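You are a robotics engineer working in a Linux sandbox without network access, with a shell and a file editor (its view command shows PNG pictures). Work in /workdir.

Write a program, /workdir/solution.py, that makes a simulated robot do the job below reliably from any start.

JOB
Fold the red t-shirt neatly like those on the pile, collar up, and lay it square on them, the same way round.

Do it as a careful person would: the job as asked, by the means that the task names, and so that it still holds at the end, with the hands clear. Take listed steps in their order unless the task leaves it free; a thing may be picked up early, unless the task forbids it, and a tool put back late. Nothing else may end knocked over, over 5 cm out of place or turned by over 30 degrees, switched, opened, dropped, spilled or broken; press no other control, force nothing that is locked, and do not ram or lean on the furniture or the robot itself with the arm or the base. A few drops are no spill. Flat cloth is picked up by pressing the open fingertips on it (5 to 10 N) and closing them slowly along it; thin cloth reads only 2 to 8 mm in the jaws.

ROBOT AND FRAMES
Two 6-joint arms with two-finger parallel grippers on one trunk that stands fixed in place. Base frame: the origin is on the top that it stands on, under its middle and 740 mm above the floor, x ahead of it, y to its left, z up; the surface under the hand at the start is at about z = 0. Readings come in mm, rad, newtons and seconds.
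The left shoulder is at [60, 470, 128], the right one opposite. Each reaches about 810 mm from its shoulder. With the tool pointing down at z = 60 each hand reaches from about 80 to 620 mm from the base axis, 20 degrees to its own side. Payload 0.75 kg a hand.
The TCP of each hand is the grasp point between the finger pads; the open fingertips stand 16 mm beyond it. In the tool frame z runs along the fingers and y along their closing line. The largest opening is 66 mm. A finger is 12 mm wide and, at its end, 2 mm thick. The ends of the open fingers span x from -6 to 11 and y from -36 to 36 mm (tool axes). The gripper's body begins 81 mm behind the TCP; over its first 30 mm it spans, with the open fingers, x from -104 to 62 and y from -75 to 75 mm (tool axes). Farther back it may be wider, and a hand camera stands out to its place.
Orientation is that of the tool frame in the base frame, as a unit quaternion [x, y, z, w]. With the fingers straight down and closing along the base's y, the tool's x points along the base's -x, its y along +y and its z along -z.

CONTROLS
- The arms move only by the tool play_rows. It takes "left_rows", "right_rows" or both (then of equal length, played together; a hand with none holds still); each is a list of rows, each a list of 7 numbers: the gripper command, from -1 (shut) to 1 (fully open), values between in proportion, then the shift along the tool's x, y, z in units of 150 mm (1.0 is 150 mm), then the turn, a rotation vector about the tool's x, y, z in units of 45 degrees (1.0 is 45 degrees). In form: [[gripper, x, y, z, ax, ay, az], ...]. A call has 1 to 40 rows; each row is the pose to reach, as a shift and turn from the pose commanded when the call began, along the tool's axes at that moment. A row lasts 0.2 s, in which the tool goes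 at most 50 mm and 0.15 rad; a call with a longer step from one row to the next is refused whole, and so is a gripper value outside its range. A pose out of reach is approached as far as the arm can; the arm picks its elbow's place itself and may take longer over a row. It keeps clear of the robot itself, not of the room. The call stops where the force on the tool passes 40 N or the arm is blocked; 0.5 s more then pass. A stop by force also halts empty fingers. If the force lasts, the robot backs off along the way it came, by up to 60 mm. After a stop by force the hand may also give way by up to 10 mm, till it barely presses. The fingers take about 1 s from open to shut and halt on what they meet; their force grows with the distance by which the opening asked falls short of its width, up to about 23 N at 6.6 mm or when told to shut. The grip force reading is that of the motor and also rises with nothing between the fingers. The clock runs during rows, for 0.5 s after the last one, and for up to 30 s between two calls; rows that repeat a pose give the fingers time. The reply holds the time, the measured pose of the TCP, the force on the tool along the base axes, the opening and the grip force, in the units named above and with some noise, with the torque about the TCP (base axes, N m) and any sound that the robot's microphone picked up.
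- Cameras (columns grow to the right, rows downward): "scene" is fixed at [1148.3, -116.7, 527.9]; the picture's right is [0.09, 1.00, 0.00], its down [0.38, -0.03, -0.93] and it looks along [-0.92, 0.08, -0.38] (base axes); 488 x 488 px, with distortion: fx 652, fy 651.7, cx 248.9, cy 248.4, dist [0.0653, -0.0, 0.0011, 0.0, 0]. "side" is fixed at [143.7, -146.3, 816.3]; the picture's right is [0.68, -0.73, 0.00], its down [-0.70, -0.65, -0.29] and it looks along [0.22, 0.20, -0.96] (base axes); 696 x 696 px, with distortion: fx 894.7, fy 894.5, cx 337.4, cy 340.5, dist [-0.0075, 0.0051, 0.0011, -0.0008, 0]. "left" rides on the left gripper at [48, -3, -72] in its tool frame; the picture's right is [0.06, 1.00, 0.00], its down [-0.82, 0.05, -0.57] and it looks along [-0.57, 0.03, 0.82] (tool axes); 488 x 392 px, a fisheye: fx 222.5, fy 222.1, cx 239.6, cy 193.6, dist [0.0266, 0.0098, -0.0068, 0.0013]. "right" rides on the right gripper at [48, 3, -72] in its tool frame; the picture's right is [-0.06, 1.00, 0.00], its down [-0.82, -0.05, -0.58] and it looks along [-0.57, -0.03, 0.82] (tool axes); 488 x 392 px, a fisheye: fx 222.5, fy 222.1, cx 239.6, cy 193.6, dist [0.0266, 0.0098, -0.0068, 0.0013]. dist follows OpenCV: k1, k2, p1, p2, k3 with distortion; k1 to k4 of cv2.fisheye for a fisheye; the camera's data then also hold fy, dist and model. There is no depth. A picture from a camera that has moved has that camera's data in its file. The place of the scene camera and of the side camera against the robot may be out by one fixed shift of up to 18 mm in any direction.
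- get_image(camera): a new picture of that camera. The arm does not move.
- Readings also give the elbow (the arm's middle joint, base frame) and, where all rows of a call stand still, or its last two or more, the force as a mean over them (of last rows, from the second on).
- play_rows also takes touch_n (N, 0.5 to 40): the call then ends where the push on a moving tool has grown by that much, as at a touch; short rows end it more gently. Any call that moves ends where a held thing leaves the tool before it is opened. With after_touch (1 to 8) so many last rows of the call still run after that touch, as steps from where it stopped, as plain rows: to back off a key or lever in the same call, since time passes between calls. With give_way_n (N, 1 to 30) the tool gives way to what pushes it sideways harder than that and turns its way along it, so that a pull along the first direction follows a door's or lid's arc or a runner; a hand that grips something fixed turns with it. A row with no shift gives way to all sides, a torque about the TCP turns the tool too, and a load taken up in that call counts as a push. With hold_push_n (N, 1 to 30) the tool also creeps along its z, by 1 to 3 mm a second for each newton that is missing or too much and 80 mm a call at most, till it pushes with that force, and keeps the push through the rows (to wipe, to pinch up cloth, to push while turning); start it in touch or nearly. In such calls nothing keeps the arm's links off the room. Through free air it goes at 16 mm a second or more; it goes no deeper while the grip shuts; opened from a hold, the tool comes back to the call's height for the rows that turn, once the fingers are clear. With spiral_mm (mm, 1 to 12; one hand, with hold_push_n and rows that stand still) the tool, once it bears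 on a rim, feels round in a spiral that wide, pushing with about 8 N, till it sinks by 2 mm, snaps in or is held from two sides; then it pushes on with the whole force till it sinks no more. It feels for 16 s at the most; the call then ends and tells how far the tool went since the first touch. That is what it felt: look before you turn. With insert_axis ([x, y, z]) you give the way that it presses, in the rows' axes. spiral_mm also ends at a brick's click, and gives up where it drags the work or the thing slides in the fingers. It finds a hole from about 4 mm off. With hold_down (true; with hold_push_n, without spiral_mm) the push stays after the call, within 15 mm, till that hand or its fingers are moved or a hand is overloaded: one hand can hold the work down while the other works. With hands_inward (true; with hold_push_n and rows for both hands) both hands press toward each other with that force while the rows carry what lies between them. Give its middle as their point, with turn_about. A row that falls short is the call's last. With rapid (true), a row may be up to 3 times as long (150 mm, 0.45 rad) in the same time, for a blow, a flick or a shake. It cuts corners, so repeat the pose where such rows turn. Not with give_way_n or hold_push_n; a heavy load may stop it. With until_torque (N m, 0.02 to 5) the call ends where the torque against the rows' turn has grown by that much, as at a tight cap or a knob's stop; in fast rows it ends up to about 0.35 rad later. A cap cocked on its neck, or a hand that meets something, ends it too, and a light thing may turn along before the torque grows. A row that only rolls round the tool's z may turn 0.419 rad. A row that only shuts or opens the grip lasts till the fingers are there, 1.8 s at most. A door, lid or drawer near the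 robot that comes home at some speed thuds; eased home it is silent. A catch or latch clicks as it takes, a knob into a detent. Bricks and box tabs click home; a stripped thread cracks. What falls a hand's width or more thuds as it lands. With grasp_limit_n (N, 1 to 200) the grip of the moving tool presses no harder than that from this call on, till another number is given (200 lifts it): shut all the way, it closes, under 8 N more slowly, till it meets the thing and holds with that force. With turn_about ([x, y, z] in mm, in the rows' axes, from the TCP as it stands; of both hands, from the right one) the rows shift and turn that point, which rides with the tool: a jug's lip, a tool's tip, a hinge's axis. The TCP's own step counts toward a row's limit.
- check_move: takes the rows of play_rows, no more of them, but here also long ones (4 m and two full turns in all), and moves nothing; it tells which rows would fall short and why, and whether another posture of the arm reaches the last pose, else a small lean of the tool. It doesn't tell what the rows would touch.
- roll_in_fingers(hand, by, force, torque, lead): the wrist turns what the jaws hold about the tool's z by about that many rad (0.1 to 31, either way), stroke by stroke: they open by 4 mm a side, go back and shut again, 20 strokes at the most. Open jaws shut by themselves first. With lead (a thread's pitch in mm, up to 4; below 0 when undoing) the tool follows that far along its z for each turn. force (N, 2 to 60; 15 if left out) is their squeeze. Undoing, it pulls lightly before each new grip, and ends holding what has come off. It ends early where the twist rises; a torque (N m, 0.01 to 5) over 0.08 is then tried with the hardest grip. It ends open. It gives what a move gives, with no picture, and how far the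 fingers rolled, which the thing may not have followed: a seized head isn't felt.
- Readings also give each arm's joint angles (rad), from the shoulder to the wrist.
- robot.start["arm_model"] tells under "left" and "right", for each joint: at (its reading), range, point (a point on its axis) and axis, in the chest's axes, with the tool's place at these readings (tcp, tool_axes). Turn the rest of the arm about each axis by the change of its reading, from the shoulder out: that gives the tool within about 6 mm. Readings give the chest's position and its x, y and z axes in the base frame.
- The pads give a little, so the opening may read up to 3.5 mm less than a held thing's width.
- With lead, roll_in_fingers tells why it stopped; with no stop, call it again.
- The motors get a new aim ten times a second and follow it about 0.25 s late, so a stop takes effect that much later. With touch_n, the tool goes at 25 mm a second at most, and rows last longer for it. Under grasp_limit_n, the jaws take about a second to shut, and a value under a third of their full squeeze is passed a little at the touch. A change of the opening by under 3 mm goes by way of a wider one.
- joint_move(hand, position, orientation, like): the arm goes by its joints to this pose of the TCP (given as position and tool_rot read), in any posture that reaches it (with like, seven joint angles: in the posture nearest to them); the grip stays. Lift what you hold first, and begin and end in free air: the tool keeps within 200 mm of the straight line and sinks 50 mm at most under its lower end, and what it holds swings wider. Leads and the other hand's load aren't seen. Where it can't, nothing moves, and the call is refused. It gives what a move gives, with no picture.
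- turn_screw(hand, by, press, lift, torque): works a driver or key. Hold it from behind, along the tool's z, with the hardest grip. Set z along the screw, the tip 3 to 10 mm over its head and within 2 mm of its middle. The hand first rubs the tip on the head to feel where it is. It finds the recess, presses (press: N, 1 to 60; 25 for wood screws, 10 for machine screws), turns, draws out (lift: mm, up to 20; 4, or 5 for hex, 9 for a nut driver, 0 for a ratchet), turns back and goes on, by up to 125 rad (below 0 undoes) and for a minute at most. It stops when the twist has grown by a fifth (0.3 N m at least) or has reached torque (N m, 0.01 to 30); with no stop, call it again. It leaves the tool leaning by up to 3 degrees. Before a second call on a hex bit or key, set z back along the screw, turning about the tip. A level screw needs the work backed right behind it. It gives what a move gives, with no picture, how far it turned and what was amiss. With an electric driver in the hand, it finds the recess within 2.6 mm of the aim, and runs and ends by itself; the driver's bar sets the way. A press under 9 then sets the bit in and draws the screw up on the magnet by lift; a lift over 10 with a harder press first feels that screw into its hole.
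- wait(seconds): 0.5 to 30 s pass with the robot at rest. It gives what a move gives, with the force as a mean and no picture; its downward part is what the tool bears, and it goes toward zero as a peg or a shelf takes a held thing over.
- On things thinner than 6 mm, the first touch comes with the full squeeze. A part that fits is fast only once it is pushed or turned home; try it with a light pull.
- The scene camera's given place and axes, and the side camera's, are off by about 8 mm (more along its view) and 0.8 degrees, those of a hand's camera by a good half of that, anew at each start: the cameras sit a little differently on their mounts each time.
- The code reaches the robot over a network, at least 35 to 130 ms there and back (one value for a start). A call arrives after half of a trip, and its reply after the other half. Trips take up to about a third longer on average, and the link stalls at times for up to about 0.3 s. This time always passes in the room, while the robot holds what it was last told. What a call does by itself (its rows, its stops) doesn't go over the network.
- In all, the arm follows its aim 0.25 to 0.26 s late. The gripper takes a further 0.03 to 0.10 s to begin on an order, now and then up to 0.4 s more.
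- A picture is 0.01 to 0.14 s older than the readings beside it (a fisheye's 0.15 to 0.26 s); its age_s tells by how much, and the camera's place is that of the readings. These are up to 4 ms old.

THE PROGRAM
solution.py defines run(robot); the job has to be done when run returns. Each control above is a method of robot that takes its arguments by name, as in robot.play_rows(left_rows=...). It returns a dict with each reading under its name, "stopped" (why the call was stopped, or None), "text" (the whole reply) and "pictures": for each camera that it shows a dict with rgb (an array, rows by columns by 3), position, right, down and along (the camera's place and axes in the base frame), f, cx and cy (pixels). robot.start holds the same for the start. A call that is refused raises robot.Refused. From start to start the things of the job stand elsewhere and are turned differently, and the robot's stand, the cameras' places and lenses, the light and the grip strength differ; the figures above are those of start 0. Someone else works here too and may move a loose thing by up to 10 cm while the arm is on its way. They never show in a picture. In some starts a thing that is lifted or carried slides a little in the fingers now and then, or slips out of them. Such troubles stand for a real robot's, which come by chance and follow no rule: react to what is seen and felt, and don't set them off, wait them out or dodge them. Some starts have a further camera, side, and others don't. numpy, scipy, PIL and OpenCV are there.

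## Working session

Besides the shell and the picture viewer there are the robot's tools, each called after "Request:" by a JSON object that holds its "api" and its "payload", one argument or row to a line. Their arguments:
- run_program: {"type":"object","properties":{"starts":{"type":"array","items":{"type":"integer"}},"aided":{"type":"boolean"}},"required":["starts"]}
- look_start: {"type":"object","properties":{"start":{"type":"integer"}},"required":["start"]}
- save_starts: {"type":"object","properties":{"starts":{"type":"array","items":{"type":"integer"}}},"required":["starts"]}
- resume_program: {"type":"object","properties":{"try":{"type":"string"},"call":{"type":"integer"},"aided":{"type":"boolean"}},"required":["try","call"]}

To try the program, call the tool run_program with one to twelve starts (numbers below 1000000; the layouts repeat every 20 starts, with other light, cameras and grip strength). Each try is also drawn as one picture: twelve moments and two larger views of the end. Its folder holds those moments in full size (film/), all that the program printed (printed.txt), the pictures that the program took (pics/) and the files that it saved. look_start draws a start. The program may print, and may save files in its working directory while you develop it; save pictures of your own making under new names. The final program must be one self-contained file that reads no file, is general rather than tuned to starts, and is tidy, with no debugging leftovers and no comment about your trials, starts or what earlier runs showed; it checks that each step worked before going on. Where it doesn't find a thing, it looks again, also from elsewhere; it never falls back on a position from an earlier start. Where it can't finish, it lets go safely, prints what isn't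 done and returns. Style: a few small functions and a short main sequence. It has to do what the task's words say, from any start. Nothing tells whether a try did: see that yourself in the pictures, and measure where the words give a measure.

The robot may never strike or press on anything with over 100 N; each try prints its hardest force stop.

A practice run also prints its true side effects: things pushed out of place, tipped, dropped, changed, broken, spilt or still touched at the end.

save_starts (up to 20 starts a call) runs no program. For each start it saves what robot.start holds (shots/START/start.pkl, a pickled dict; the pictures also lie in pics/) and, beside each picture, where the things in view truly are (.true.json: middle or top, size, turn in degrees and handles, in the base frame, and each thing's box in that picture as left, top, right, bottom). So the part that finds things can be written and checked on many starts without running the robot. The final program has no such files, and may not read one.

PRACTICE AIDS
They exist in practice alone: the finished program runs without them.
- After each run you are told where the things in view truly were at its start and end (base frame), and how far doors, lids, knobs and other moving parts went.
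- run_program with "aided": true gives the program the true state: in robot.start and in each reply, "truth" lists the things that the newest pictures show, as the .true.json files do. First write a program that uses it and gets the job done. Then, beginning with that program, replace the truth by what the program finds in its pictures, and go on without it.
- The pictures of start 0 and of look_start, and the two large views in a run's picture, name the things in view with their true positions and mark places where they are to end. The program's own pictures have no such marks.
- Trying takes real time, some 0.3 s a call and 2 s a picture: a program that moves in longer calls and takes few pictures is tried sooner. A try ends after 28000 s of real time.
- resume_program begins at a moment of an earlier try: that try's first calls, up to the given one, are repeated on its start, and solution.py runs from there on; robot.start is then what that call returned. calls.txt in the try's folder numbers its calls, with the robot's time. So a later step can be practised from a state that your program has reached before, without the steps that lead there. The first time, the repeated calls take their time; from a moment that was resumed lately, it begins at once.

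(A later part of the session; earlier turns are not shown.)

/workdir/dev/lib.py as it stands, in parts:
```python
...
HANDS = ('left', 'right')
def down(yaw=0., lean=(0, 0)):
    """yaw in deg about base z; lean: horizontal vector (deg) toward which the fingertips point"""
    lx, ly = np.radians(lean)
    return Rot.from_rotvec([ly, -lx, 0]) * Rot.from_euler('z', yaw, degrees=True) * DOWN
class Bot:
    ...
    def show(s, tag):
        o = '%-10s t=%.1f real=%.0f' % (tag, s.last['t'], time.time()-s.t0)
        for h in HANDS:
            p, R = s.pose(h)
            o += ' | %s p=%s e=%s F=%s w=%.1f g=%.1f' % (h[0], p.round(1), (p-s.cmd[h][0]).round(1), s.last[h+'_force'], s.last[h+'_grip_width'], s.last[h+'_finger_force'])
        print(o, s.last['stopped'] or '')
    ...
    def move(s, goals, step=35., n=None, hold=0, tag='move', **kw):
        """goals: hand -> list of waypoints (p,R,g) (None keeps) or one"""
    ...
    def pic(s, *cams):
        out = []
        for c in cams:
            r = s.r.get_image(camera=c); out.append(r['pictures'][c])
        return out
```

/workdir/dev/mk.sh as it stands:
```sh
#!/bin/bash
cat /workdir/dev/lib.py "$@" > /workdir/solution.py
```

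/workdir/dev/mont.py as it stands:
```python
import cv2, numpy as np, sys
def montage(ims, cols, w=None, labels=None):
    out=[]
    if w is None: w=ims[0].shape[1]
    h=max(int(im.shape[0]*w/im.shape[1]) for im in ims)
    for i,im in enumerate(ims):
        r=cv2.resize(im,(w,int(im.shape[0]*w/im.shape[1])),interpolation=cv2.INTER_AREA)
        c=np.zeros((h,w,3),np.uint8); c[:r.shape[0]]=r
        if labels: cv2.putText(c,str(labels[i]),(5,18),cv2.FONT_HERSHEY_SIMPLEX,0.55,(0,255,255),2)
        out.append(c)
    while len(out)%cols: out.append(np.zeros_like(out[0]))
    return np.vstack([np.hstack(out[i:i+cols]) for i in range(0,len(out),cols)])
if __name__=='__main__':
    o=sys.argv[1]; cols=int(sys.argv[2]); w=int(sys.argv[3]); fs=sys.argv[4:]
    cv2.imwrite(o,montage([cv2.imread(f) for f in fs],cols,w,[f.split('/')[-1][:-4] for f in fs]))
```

View /workdir/view/a.png

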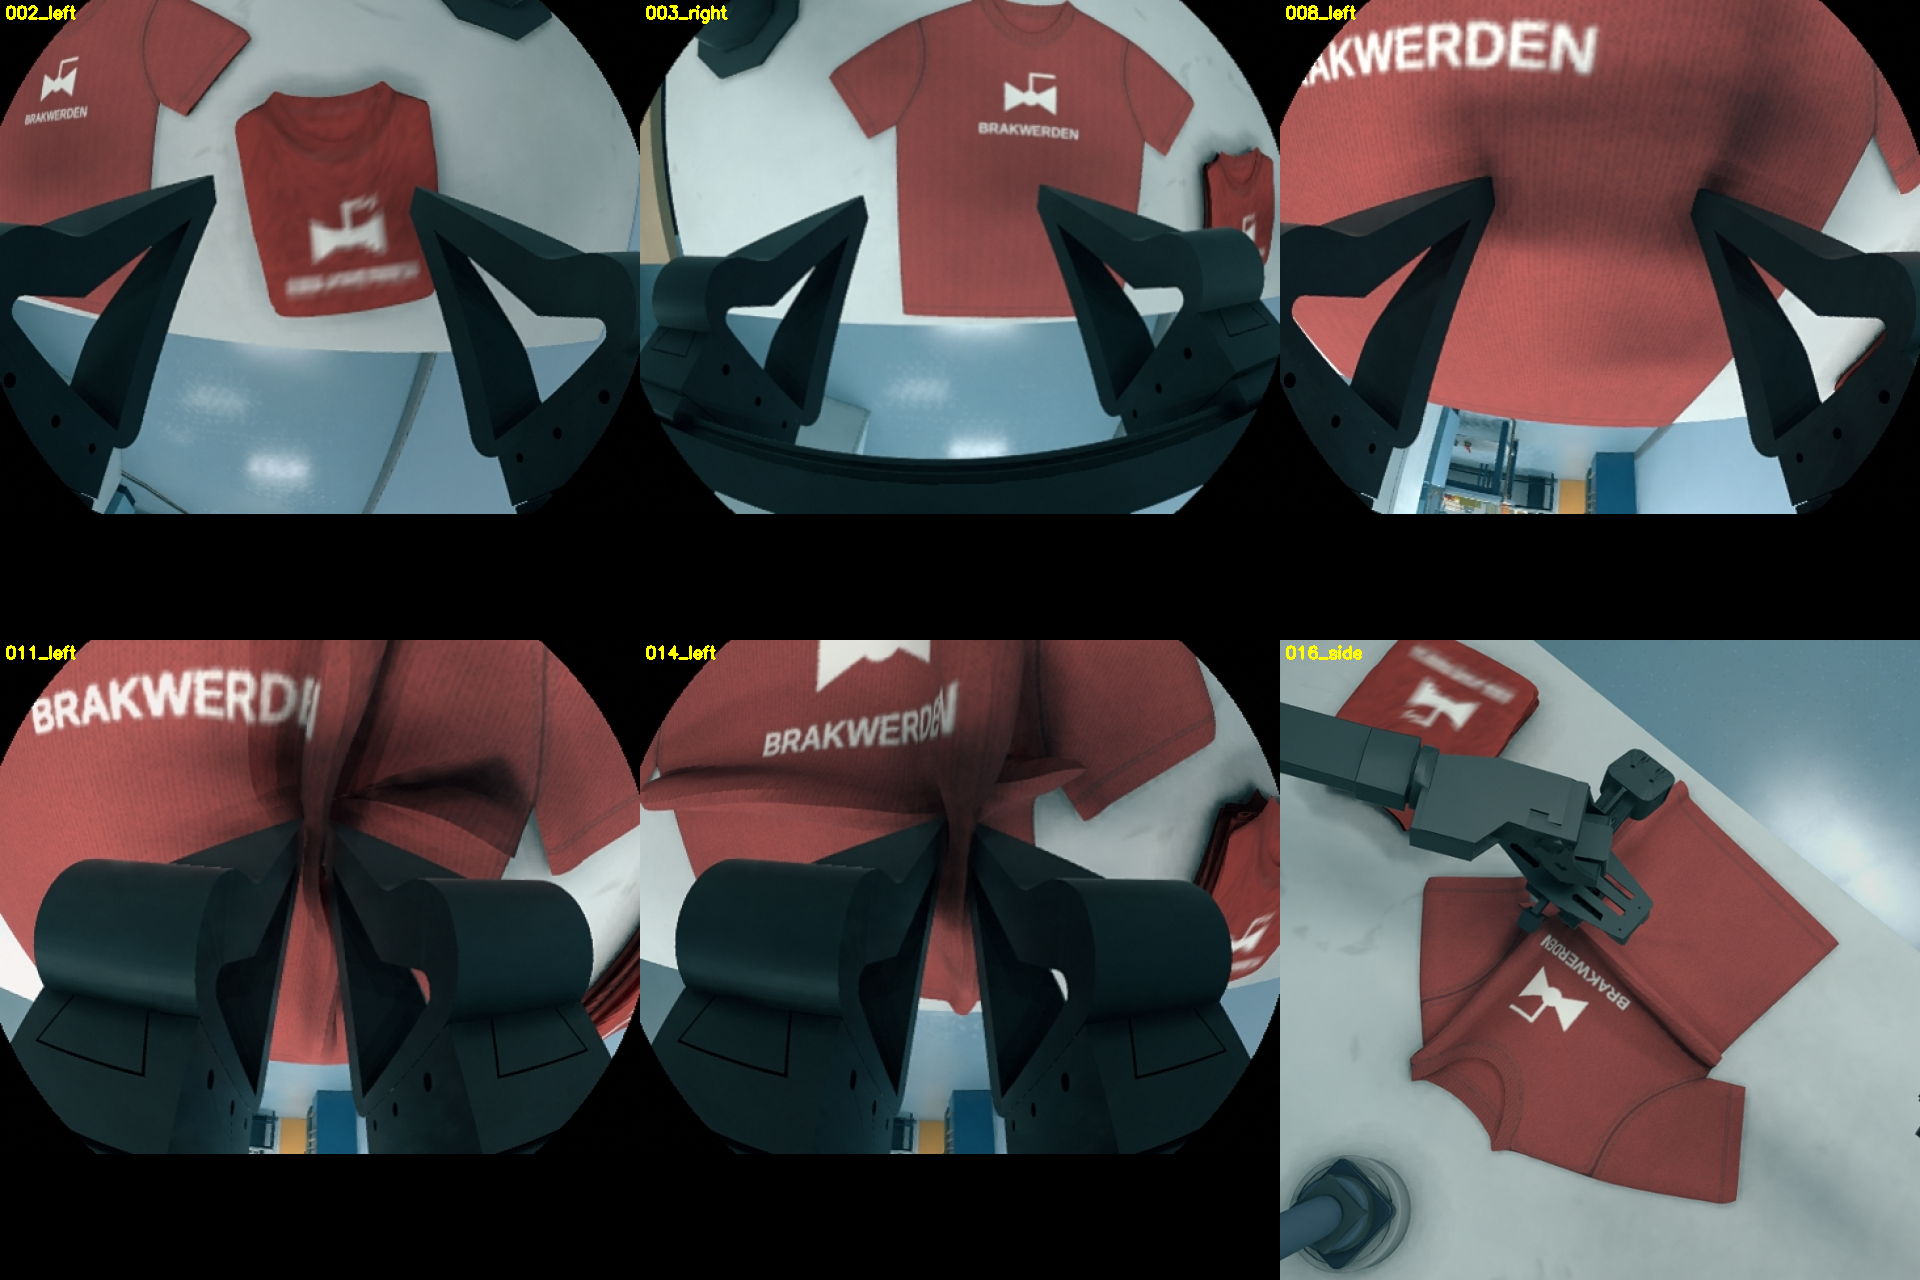

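View /workdir/view/b.png

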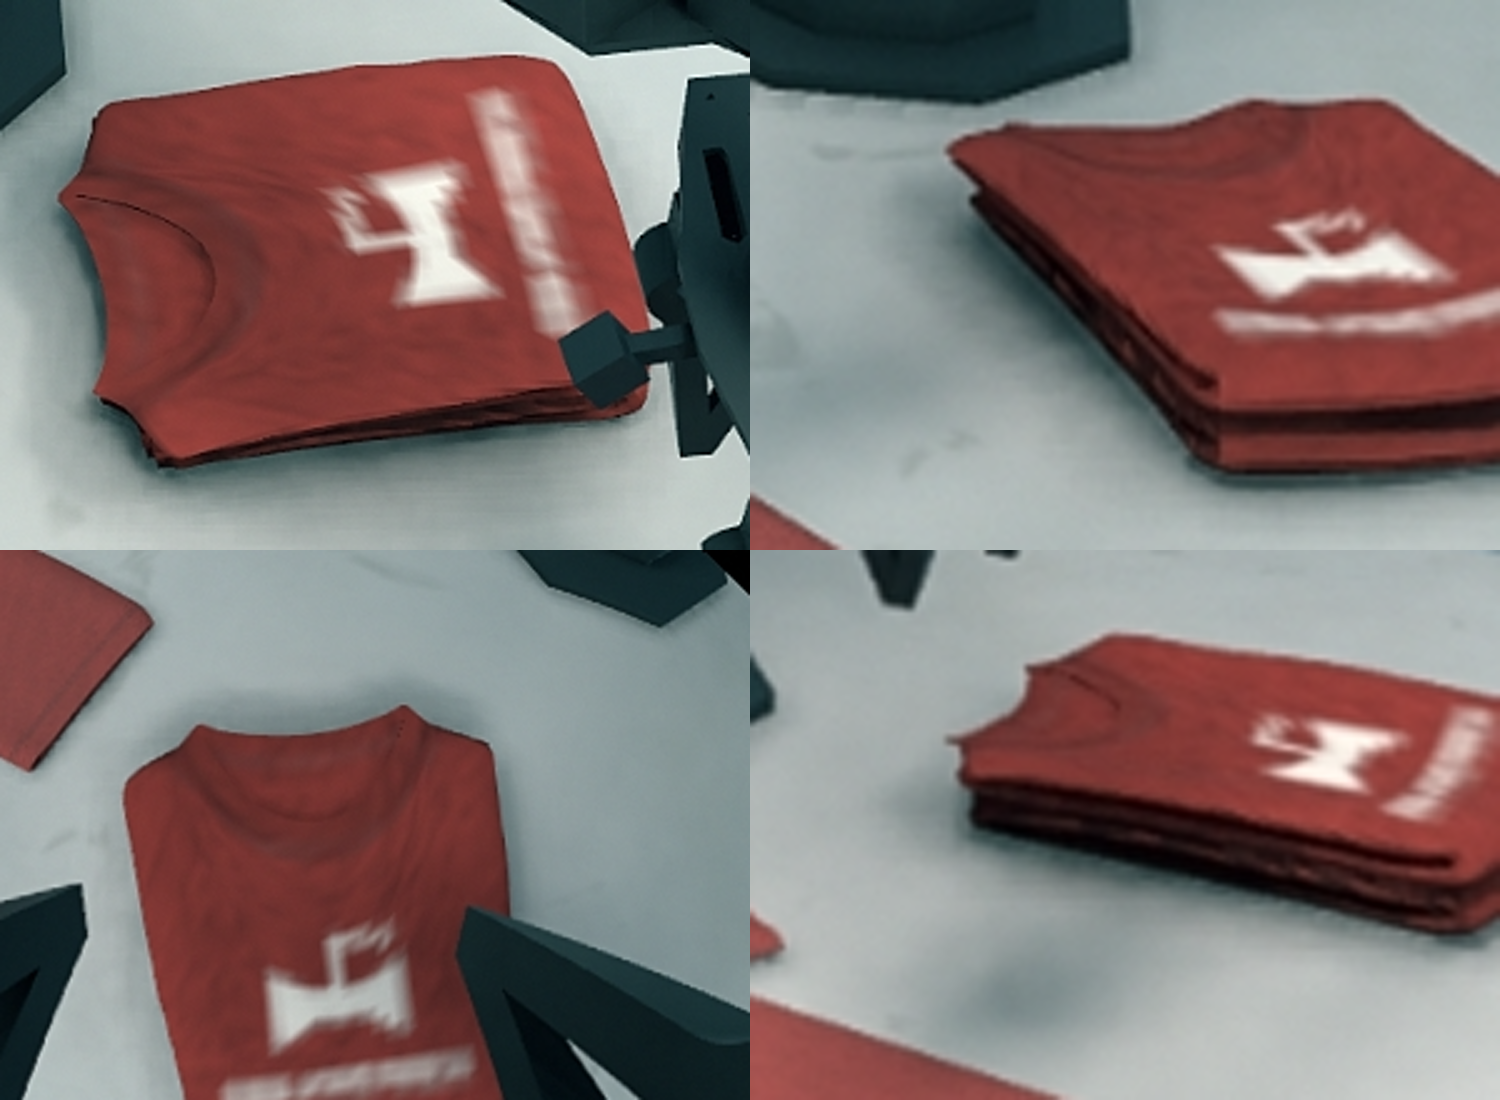

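```bash
cd /workdir; cat > dev/cam.py <<'E'
import numpy as np, cv2, json, pickle
def load_pic(path):
    d=json.load(open(path[:-4]+'.json')); d={k:(np.array(v,float) if isinstance(v,list) else v) for k,v in d.items()}
    d['rgb']=cv2.imread(path)[:,:,::-1].copy(); return d
def project(pic,P):
    A=np.array([pic['right'],pic['down'],pic['along']]); q=(np.asarray(P,float)-pic['position'])@A.T
    k=pic['dist']
    if pic['model']=='fisheye':
        r=np.hypot(q[...,0],q[...,1])+1e-9; t=np.arctan2(r,q[...,2]); t2=t*t
        s=t*(1+t2*(k[0]+t2*(k[1]+t2*(k[2]+t2*k[3]))))/r; x,y=q[...,0]*s,q[...,1]*s
        x=np.where(t>1.4,1e3,x)
    else:
        z=np.maximum(q[...,2],1e-3); a,b=q[...,0]/z,q[...,1]/z; r2=np.minimum(a*a+b*b,4); s=1+r2*(k[0]+r2*(k[1]+r2*k[4]))
        x=a*s+2*k[2]*a*b+k[3]*(r2+2*a*a); y=b*s+k[2]*(r2+2*b*b)+2*k[3]*a*b
    return np.stack([pic['f']*x+pic['cx'],pic['fy']*y+pic['cy']],-1)
def ortho(pic,origin,eu,ev,ur,vr,z=0,res=1.):
    u,v=np.meshgrid(np.arange(ur[0],ur[1],res),np.arange(vr[0],vr[1],res),indexing='ij')
    P=np.zeros(u.shape+(3,)); P[...,:2]=np.array(origin[:2])+u[...,None]*np.array(eu)+v[...,None]*np.array(ev); P[...,2]=z
    m=project(pic,P).astype(np.float32)
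    return cv2.remap(pic['rgb'],m[...,0],m[...,1],cv2.INTER_LINEAR)
def truth(s):
    o={}
    import glob
    for f in glob.glob(f'/workdir/shots/{s}/pics/*.true.json'):
        for t in json.load(open(f))['things']:
            o['shirt' if t['name']=='red t-shirt' else ('top' if t['centre'][2]>20 else 'low')]=t
    return o
def frame(t):
    c=np.array(t['own_corners'])[:,:2]; n=np.array(t['neck'])[:2]; u=(c[0]+c[1])/2-n; u/=np.linalg.norm(u)
    return n,u,np.array([-u[1],u[0]])
E
python3 - <<'E'
import sys; sys.path.insert(0,'/workdir/dev')
from cam import *
from mont import *
ims=[]
for s in (17,9):
    p=load_pic(f'/workdir/shots/{s}/pics/000_side.png'); t=truth(s); n,u,v=frame(t['shirt'])
    im=ortho(p,n,u,v,(-50,470),(-300,300),3,0.66667)[:,:,::-1].copy()
    for g in range(-50,470,50): cv2.line(im,(0,int((g+50)*1.5)),(900,int((g+50)*1.5)),(0,255,0),1); cv2.putText(im,str(g),(0,int((g+50)*1.5)),0,0.5,(0,0,0))
    for g in range(-300,300,50): cv2.line(im,(int((g+300)*1.5),0),(int((g+300)*1.5),900),(0,255,0),1); cv2.putText(im,str(g),(int((g+300)*1.5),12),0,0.5,(0,0,0))
    ims.append(im)
cv2.imwrite('/workdir/view/a.png',np.hstack(ims))
for s in range(20):
    t=truth(s); n,u,v=frame(t['shirt']); c=np.array(t['shirt']['own_corners'])[:,:2]-n
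    print(s,n,'yaw %.0f'%np.degrees(np.arctan2(u[1],u[0])),np.c_[c@u,c@v].round().tolist(),'pile',t['top']['centre'][:2],t['top']['yaw']-90)
E
```

```text
0 [120. -51.] yaw -2 [[435.0, -167.0], [434.0, 167.0], [87.0, 253.0], [89.0, -253.0]] pile [392.0, 313.0] 12.0
1 [68. 17.] yaw -2 [[434.0, -167.0], [434.0, 167.0], [89.0, 253.0], [88.0, -253.0]] pile [340.0, 459.0] 29.0
2 [444. 235.] yaw -171 [[434.0, -167.0], [434.0, 167.0], [88.0, 252.0], [88.0, -252.0]] pile [242.0, -248.0] -156.0
3 [67. 67.] yaw -7 [[435.0, -166.0], [435.0, 166.0], [89.0, 253.0], [89.0, -252.0]] pile [334.0, 392.0] -10.0
4 [ 64. 111.] yaw -4 [[435.0, -166.0], [435.0, 166.0], [88.0, 252.0], [89.0, -252.0]] pile [418.0, 482.0] 2.0
5 [60.  1.] yaw 7 [[435.0, -166.0], [435.0, 166.0], [89.0, 252.0], [88.0, -252.0]] pile [308.0, 460.0] -29.0
6 [82. 32.] yaw -1 [[434.0, -166.0], [435.0, 166.0], [89.0, 252.0], [88.0, -252.0]] pile [319.0, 549.0] -19.0
7 [101.  53.] yaw 2 [[434.0, -167.0], [434.0, 167.0], [88.0, 252.0], [88.0, -252.0]] pile [346.0, 432.0] -7.0
8 [  73. -154.] yaw 18 [[435.0, -167.0], [435.0, 167.0], [89.0, 253.0], [88.0, -252.0]] pile [268.0, 295.0] 4.0
9 [ 55. -25.] yaw 3 [[435.0, -167.0], [434.0, 167.0], [88.0, 252.0], [88.0, -252.0]] pile [344.0, 394.0] -20.0
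10 [63. 53.] yaw 2 [[435.0, -167.0], [435.0, 167.0], [88.0, 252.0], [89.0, -252.0]] pile [366.0, 451.0] 6.0
11 [59. 63.] yaw -1 [[434.0, -167.0], [434.0, 167.0], [88.0, 252.0], [88.0, -253.0]] pile [327.0, 384.0] -11.0
12 [ 83. -41.] yaw 12 [[435.0, -166.0], [435.0, 166.0], [88.0, 252.0], [88.0, -252.0]] pile [394.0, 402.0] 4.0
13 [55. 22.] yaw 7 [[435.0, -167.0], [434.0, 167.0], [88.0, 252.0], [89.0, -253.0]] pile [329.0, 444.0] 2.0
14 [93. 34.] yaw -1 [[435.0, -167.0], [435.0, 167.0], [88.0, 252.0], [88.0, -252.0]] pile [383.0, 373.0] 25.0
15 [62. 60.] yaw 1 [[435.0, -167.0], [435.0, 167.0], [88.0, 252.0], [88.0, -252.0]] pile [393.0, 470.0] 15.0
16 [78. 65.] yaw 2 [[435.0, -166.0], [434.0, 166.0], [89.0, 252.0], [88.0, -252.0]] pile [373.0, 495.0] 8.0
17 [106. 102.] yaw 0 [[434.0, -167.0], [435.0, 167.0], [88.0, 253.0], [88.0, -252.0]] pile [369.0, 534.0] 8.0
18 [83. -4.] yaw 6 [[435.0, -166.0], [435.0, 166.0], [89.0, 252.0], [88.0, -252.0]] pile [312.0, 417.0] 17.0
19 [  88. -187.] yaw 11 [[434.0, -167.0], [434.0, 167.0], [88.0, 252.0], [88.0, -252.0]] pile [313.0, 364.0] 5.0
```

View /workdir/view/a.png

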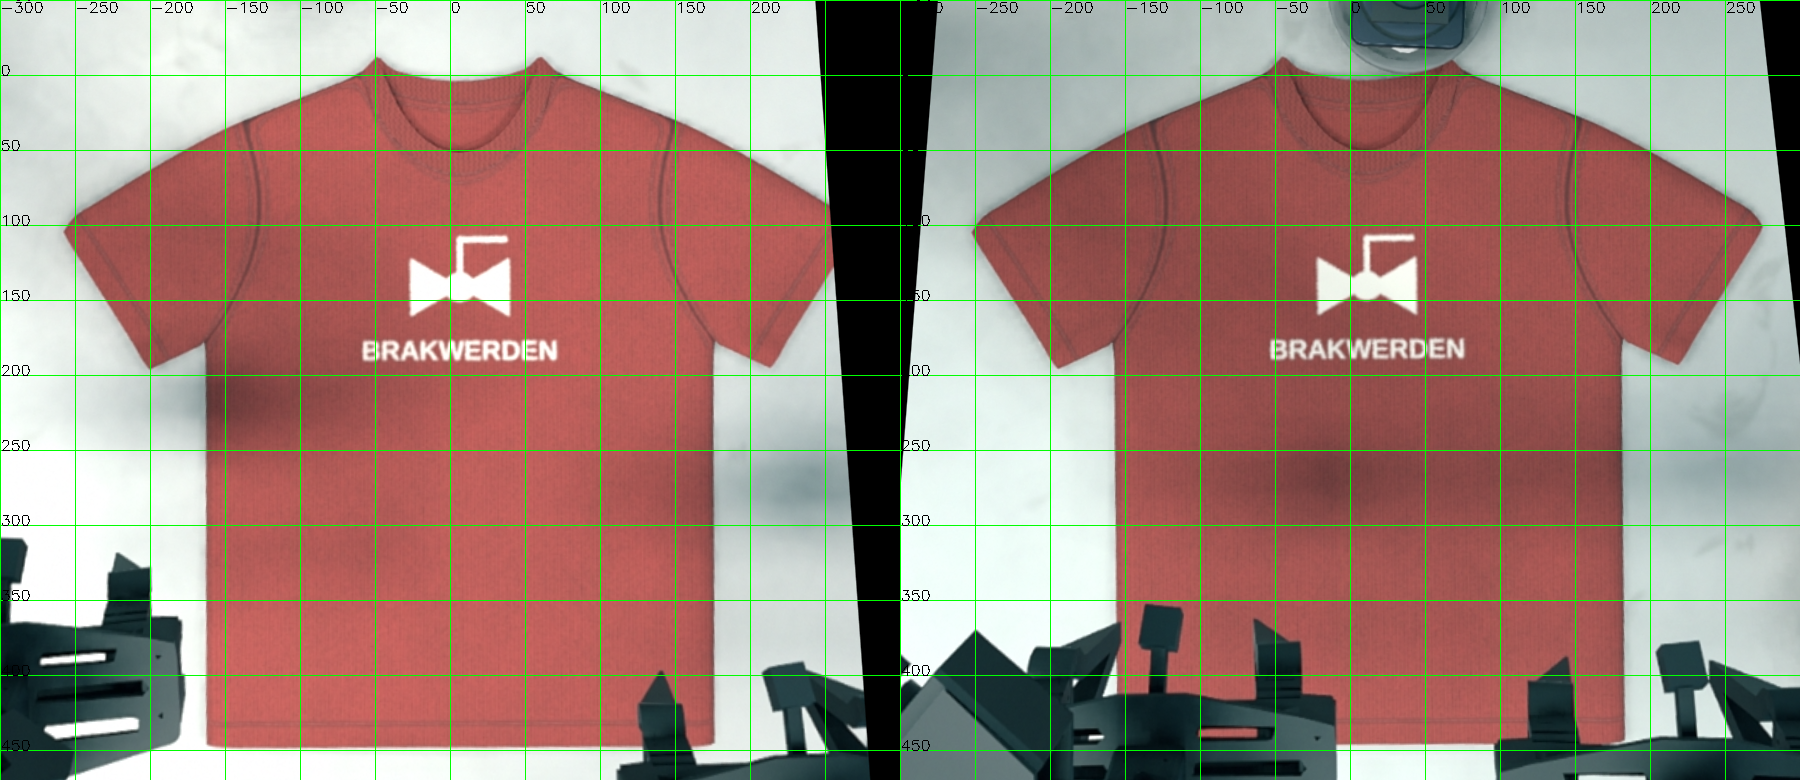

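```bash
cd /workdir; cat > dev/kin.py <<'E'
SHOULDER = {'left': np.array([60., 470., 128.]), 'right': np.array([60., -470., 128.])}
UPPER, FORE, HAND = 305.9, 300.0, 199.7
def arm(h, p, R):
    """elbow, wrist, stretch, wrist bend"""
    z = R.apply([0, 0, 1.]); w = np.array(p, float) - HAND*z; d = w - SHOULDER[h]; L = np.linalg.norm(d)
    r = np.hypot(d[0], d[1]); el = np.arctan2(d[2], r) + np.arccos(np.clip((UPPER**2+L*L-FORE**2)/(2*UPPER*L), -1, 1))
    e = SHOULDER[h] + UPPER*np.array([np.cos(el)*d[0]/r, np.cos(el)*d[1]/r, np.sin(el)])
    f = (w-e)/np.linalg.norm(w-e)
    return e, w, L, np.arccos(np.clip(f@z, -1, 1))
def pole_gap(h, p, R):
    e, w, L, b = arm(h, p, R)
    box = np.array([[x, y, z] for x in np.linspace(-104, 62, 8) for y in np.linspace(-75, 75, 7) for z in (-81, -111)])
    P = np.array(p) + R.apply(box)
    g = np.hypot(P[:, 0], P[:, 1]).min() - 16
    t = np.linspace(0, 1, 12)[:, None]
    A = np.vstack([e+(w-e)*t, w+(np.array(p)+R.apply([0, 0, -100.])-w)*t])
    g = min(g, np.hypot(A[:, 0], A[:, 1]).min() - 16 - 40)
    F = np.array(p) + R.apply(np.array([[0, y, z] for y in (-45, 0, 45) for z in (16, -30, -60)]))
    return min(g, np.hypot(F[:, 0], F[:, 1]).min() - 50)
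E
cat > dev/plan1.py <<'E'
import sys; sys.path.insert(0,'/workdir/dev')
from cam import *
exec(open('/workdir/dev/lib.py').read()); exec(open('/workdir/dev/kin.py').read())
def best(h,pt,yaw):
    out=[]
    for dy in (-20,-10,0,10,20):
        for pitch in range(-30,41,5):
            a=np.radians(yaw+dy); R=down(yaw+dy,(pitch*np.cos(a),pitch*np.sin(a)))
            p=np.array([*pt,2])-16*R.apply([0,0,1])
            L=max(arm(h,p,R)[2],arm(h,p+[0,0,40],R)[2]); g=pole_gap(h,p,R)
            c=(pitch/20)**2+(dy/15)**2+max(0,L-580)**2/25+max(0,25-g)**2/25
            out.append((round(c,1),dy,pitch,round(L),round(g)))
    return min(out)
for s in range(20):
    t=truth(s); n,u,v=frame(t['shirt']); yaw=np.degrees(np.arctan2(u[1],u[0])); yaw=(yaw+90)%180-90
    res=[]
    for side in (1,-1):
        for hs,hh in (('left','right'),('right','left')):
            a=best(hs,n+35*u+side*92*v,yaw); b=best(hh,n+410*u+side*92*v,yaw)
            res.append((round(a[0]+b[0],1),side,hs,a[1:],b[1:]))
    print(s,[tuple(float(x) if isinstance(x,np.floating) else x for x in r) for r in sorted(res)[:2]])
E
python3 dev/plan1.py
```

```text
0 [(2.3, 1, 'right', (0, 0, 535, 79), (0, 30, 581, 290)), (5.8, 1, 'left', (0, 0, 460, 79), (20, 40, 573, 275))]
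1 [(0.0, -1, 'left', (0, 0, 563, 25), (0, 0, 580, 330)), (2.3, 1, 'right', (-20, -15, 579, 52), (0, 0, 577, 335))]
2 [(1.3, 1, 'left', (0, 0, 509, 332), (10, -15, 583, 27)), (20.4, 1, 'right', (20, 40, 598, 191), (10, -15, 395, 27))]
3 [(0.2, -1, 'left', (0, -5, 519, 25), (0, 0, 582, 321)), (4.5, -1, 'right', (0, -5, 461, 25), (-10, 40, 576, 220))]
4 [(1.6, -1, 'left', (0, -10, 478, 31), (10, 20, 574, 271)), (1.8, -1, 'right', (0, -10, 505, 31), (0, 25, 579, 255))]
5 [(0.6, -1, 'left', (0, 0, 573, 24), (0, 15, 570, 296)), (0.6, 1, 'right', (10, 0, 582, 24), (0, 0, 531, 344))]
6 [(0.2, -1, 'left', (0, 0, 549, 39), (0, 10, 575, 316)), (5.0, 1, 'right', (-20, -30, 585, 81), (0, 0, 577, 346))]
7 [(2.0, -1, 'left', (0, 0, 530, 60), (10, 25, 574, 295)), (4.4, -1, 'right', (0, 0, 459, 60), (-10, 40, 575, 255))]
8 [(1.7, 1, 'right', (-10, -20, 450, 22), (0, 0, 570, 305)), (3.7, 1, 'left', (-10, -20, 536, 22), (10, 25, 580, 238))]
9 [(0.2, 1, 'right', (0, -10, 558, 30), (0, 0, 569, 325)), (2.7, -1, 'left', (20, -15, 583, 52), (0, 0, 568, 332))]
10 [(1.1, -1, 'left', (0, -5, 527, 31), (0, 20, 571, 279)), (2.8, -1, 'right', (0, -5, 456, 31), (-10, 30, 580, 249))]
11 [(0.7, -1, 'left', (0, -5, 519, 24), (0, 15, 574, 286)), (2.8, -1, 'right', (0, -5, 462, 24), (-10, 30, 579, 244))]
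12 [(0.0, 1, 'right', (0, 0, 543, 31), (0, 0, 545, 344)), (3.9, -1, 'left', (20, -25, 578, 91), (0, 15, 578, 311))]
13 [(0.8, -1, 'left', (0, -10, 551, 32), (0, 15, 581, 286)), (3.1, -1, 'right', (0, -10, 435, 32), (-10, 30, 582, 245))]
14 [(0.6, -1, 'left', (0, 0, 548, 50), (0, 15, 574, 311)), (5.9, -1, 'right', (0, 0, 437, 50), (-20, 40, 582, 249))]
15 [(0.9, -1, 'left', (0, -5, 521, 29), (0, 15, 582, 286)), (2.8, -1, 'right', (0, -5, 461, 29), (-10, 30, 577, 248))]
16 [(1.5, -1, 'left', (0, 0, 515, 37), (10, 20, 581, 287)), (2.7, -1, 'right', (0, 0, 466, 37), (-10, 30, 578, 261))]
17 [(2.7, -1, 'right', (0, 0, 504, 64), (-10, 30, 571, 284)), (3.5, -1, 'left', (0, 0, 485, 64), (10, 35, 576, 269))]
18 [(0.0, 1, 'right', (0, 0, 578, 39), (0, 0, 558, 347)), (0.6, -1, 'left', (0, 0, 581, 46), (0, 15, 575, 309))]
19 [(0.6, 1, 'left', (0, 0, 577, 25), (0, 15, 581, 287)), (3.5, 1, 'right', (0, 0, 404, 25), (-10, 35, 578, 235))]
```

```bash
cd /workdir; cat > dev/e2.py <<'E'
def run(robot):
    b = Bot(robot)
    log = []
    def rec(tag, pics=True):
        d = dict(tag=tag, cmd={h: (b.cmd[h][0], b.cmd[h][1].as_quat()) for h in HANDS}, r={k: v for k, v in b.last.items() if k != 'pictures'})
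        if pics: d['pics'] = dict(zip(HANDS, b.pic(*HANDS)))
        log.append(d)
    b.move({h: (None,) for h in HANDS}, n=2, tag='still'); rec('still', False)
    b.move({h: (b.cmd[h][0]+[0, 0, 20],) for h in HANDS}, hold=2, tag='up'); rec('up', False)
    b.move({h: (b.cmd[h][0]-[0, 0, 20],) for h in HANDS}, hold=2, tag='dn'); rec('dn', False)
    for h, s in (('left', 1), ('right', -1)):
        p = np.array([300., 250*s, 220]); R = down(0)
        b.last = robot.joint_move(hand=h, position=list(p), orientation=list(R.as_quat())); b.cmd[h] = (p, R); b.show('jm')
    print(b.last['text'])
    rec('jm')
    for p, yaw, lean in [([300, 120, 250], 0, (-15, -15)), ([200, 150, 250], 0, (0, -10)), ([150, 120, 100], 0, (0, 0)), ([350, 120, 100], 0, (-10, 0)), ([460, 130, 100], 0, (0, 0)),
                         ([400, 250, 200], -45, (0, 0)), ([300, 190, 360], -90, (0, -20)), ([400, 190, 190], -90, (0, 0)), ([220, 190, 60], -90, (0, 0)), ([300, 120, 250], 0, (-15, -15))]:
        m = np.array([1, -1, 1])
        r = b.move({'left': (p, down(yaw, lean)), 'right': (np.array(p)*m, down(-yaw, np.array(lean)*m[:2]))}, hold=2)
        print([k+': '+str(v) for k, v in r.items() if 'reach' in k])
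        rec(str(p))
    pickle.dump((robot.start['truth'], robot.start['arm_model'], log), open('log.pkl', 'wb'))
E
dev/mk.sh dev/e2.py
```

```text
(no output)
```

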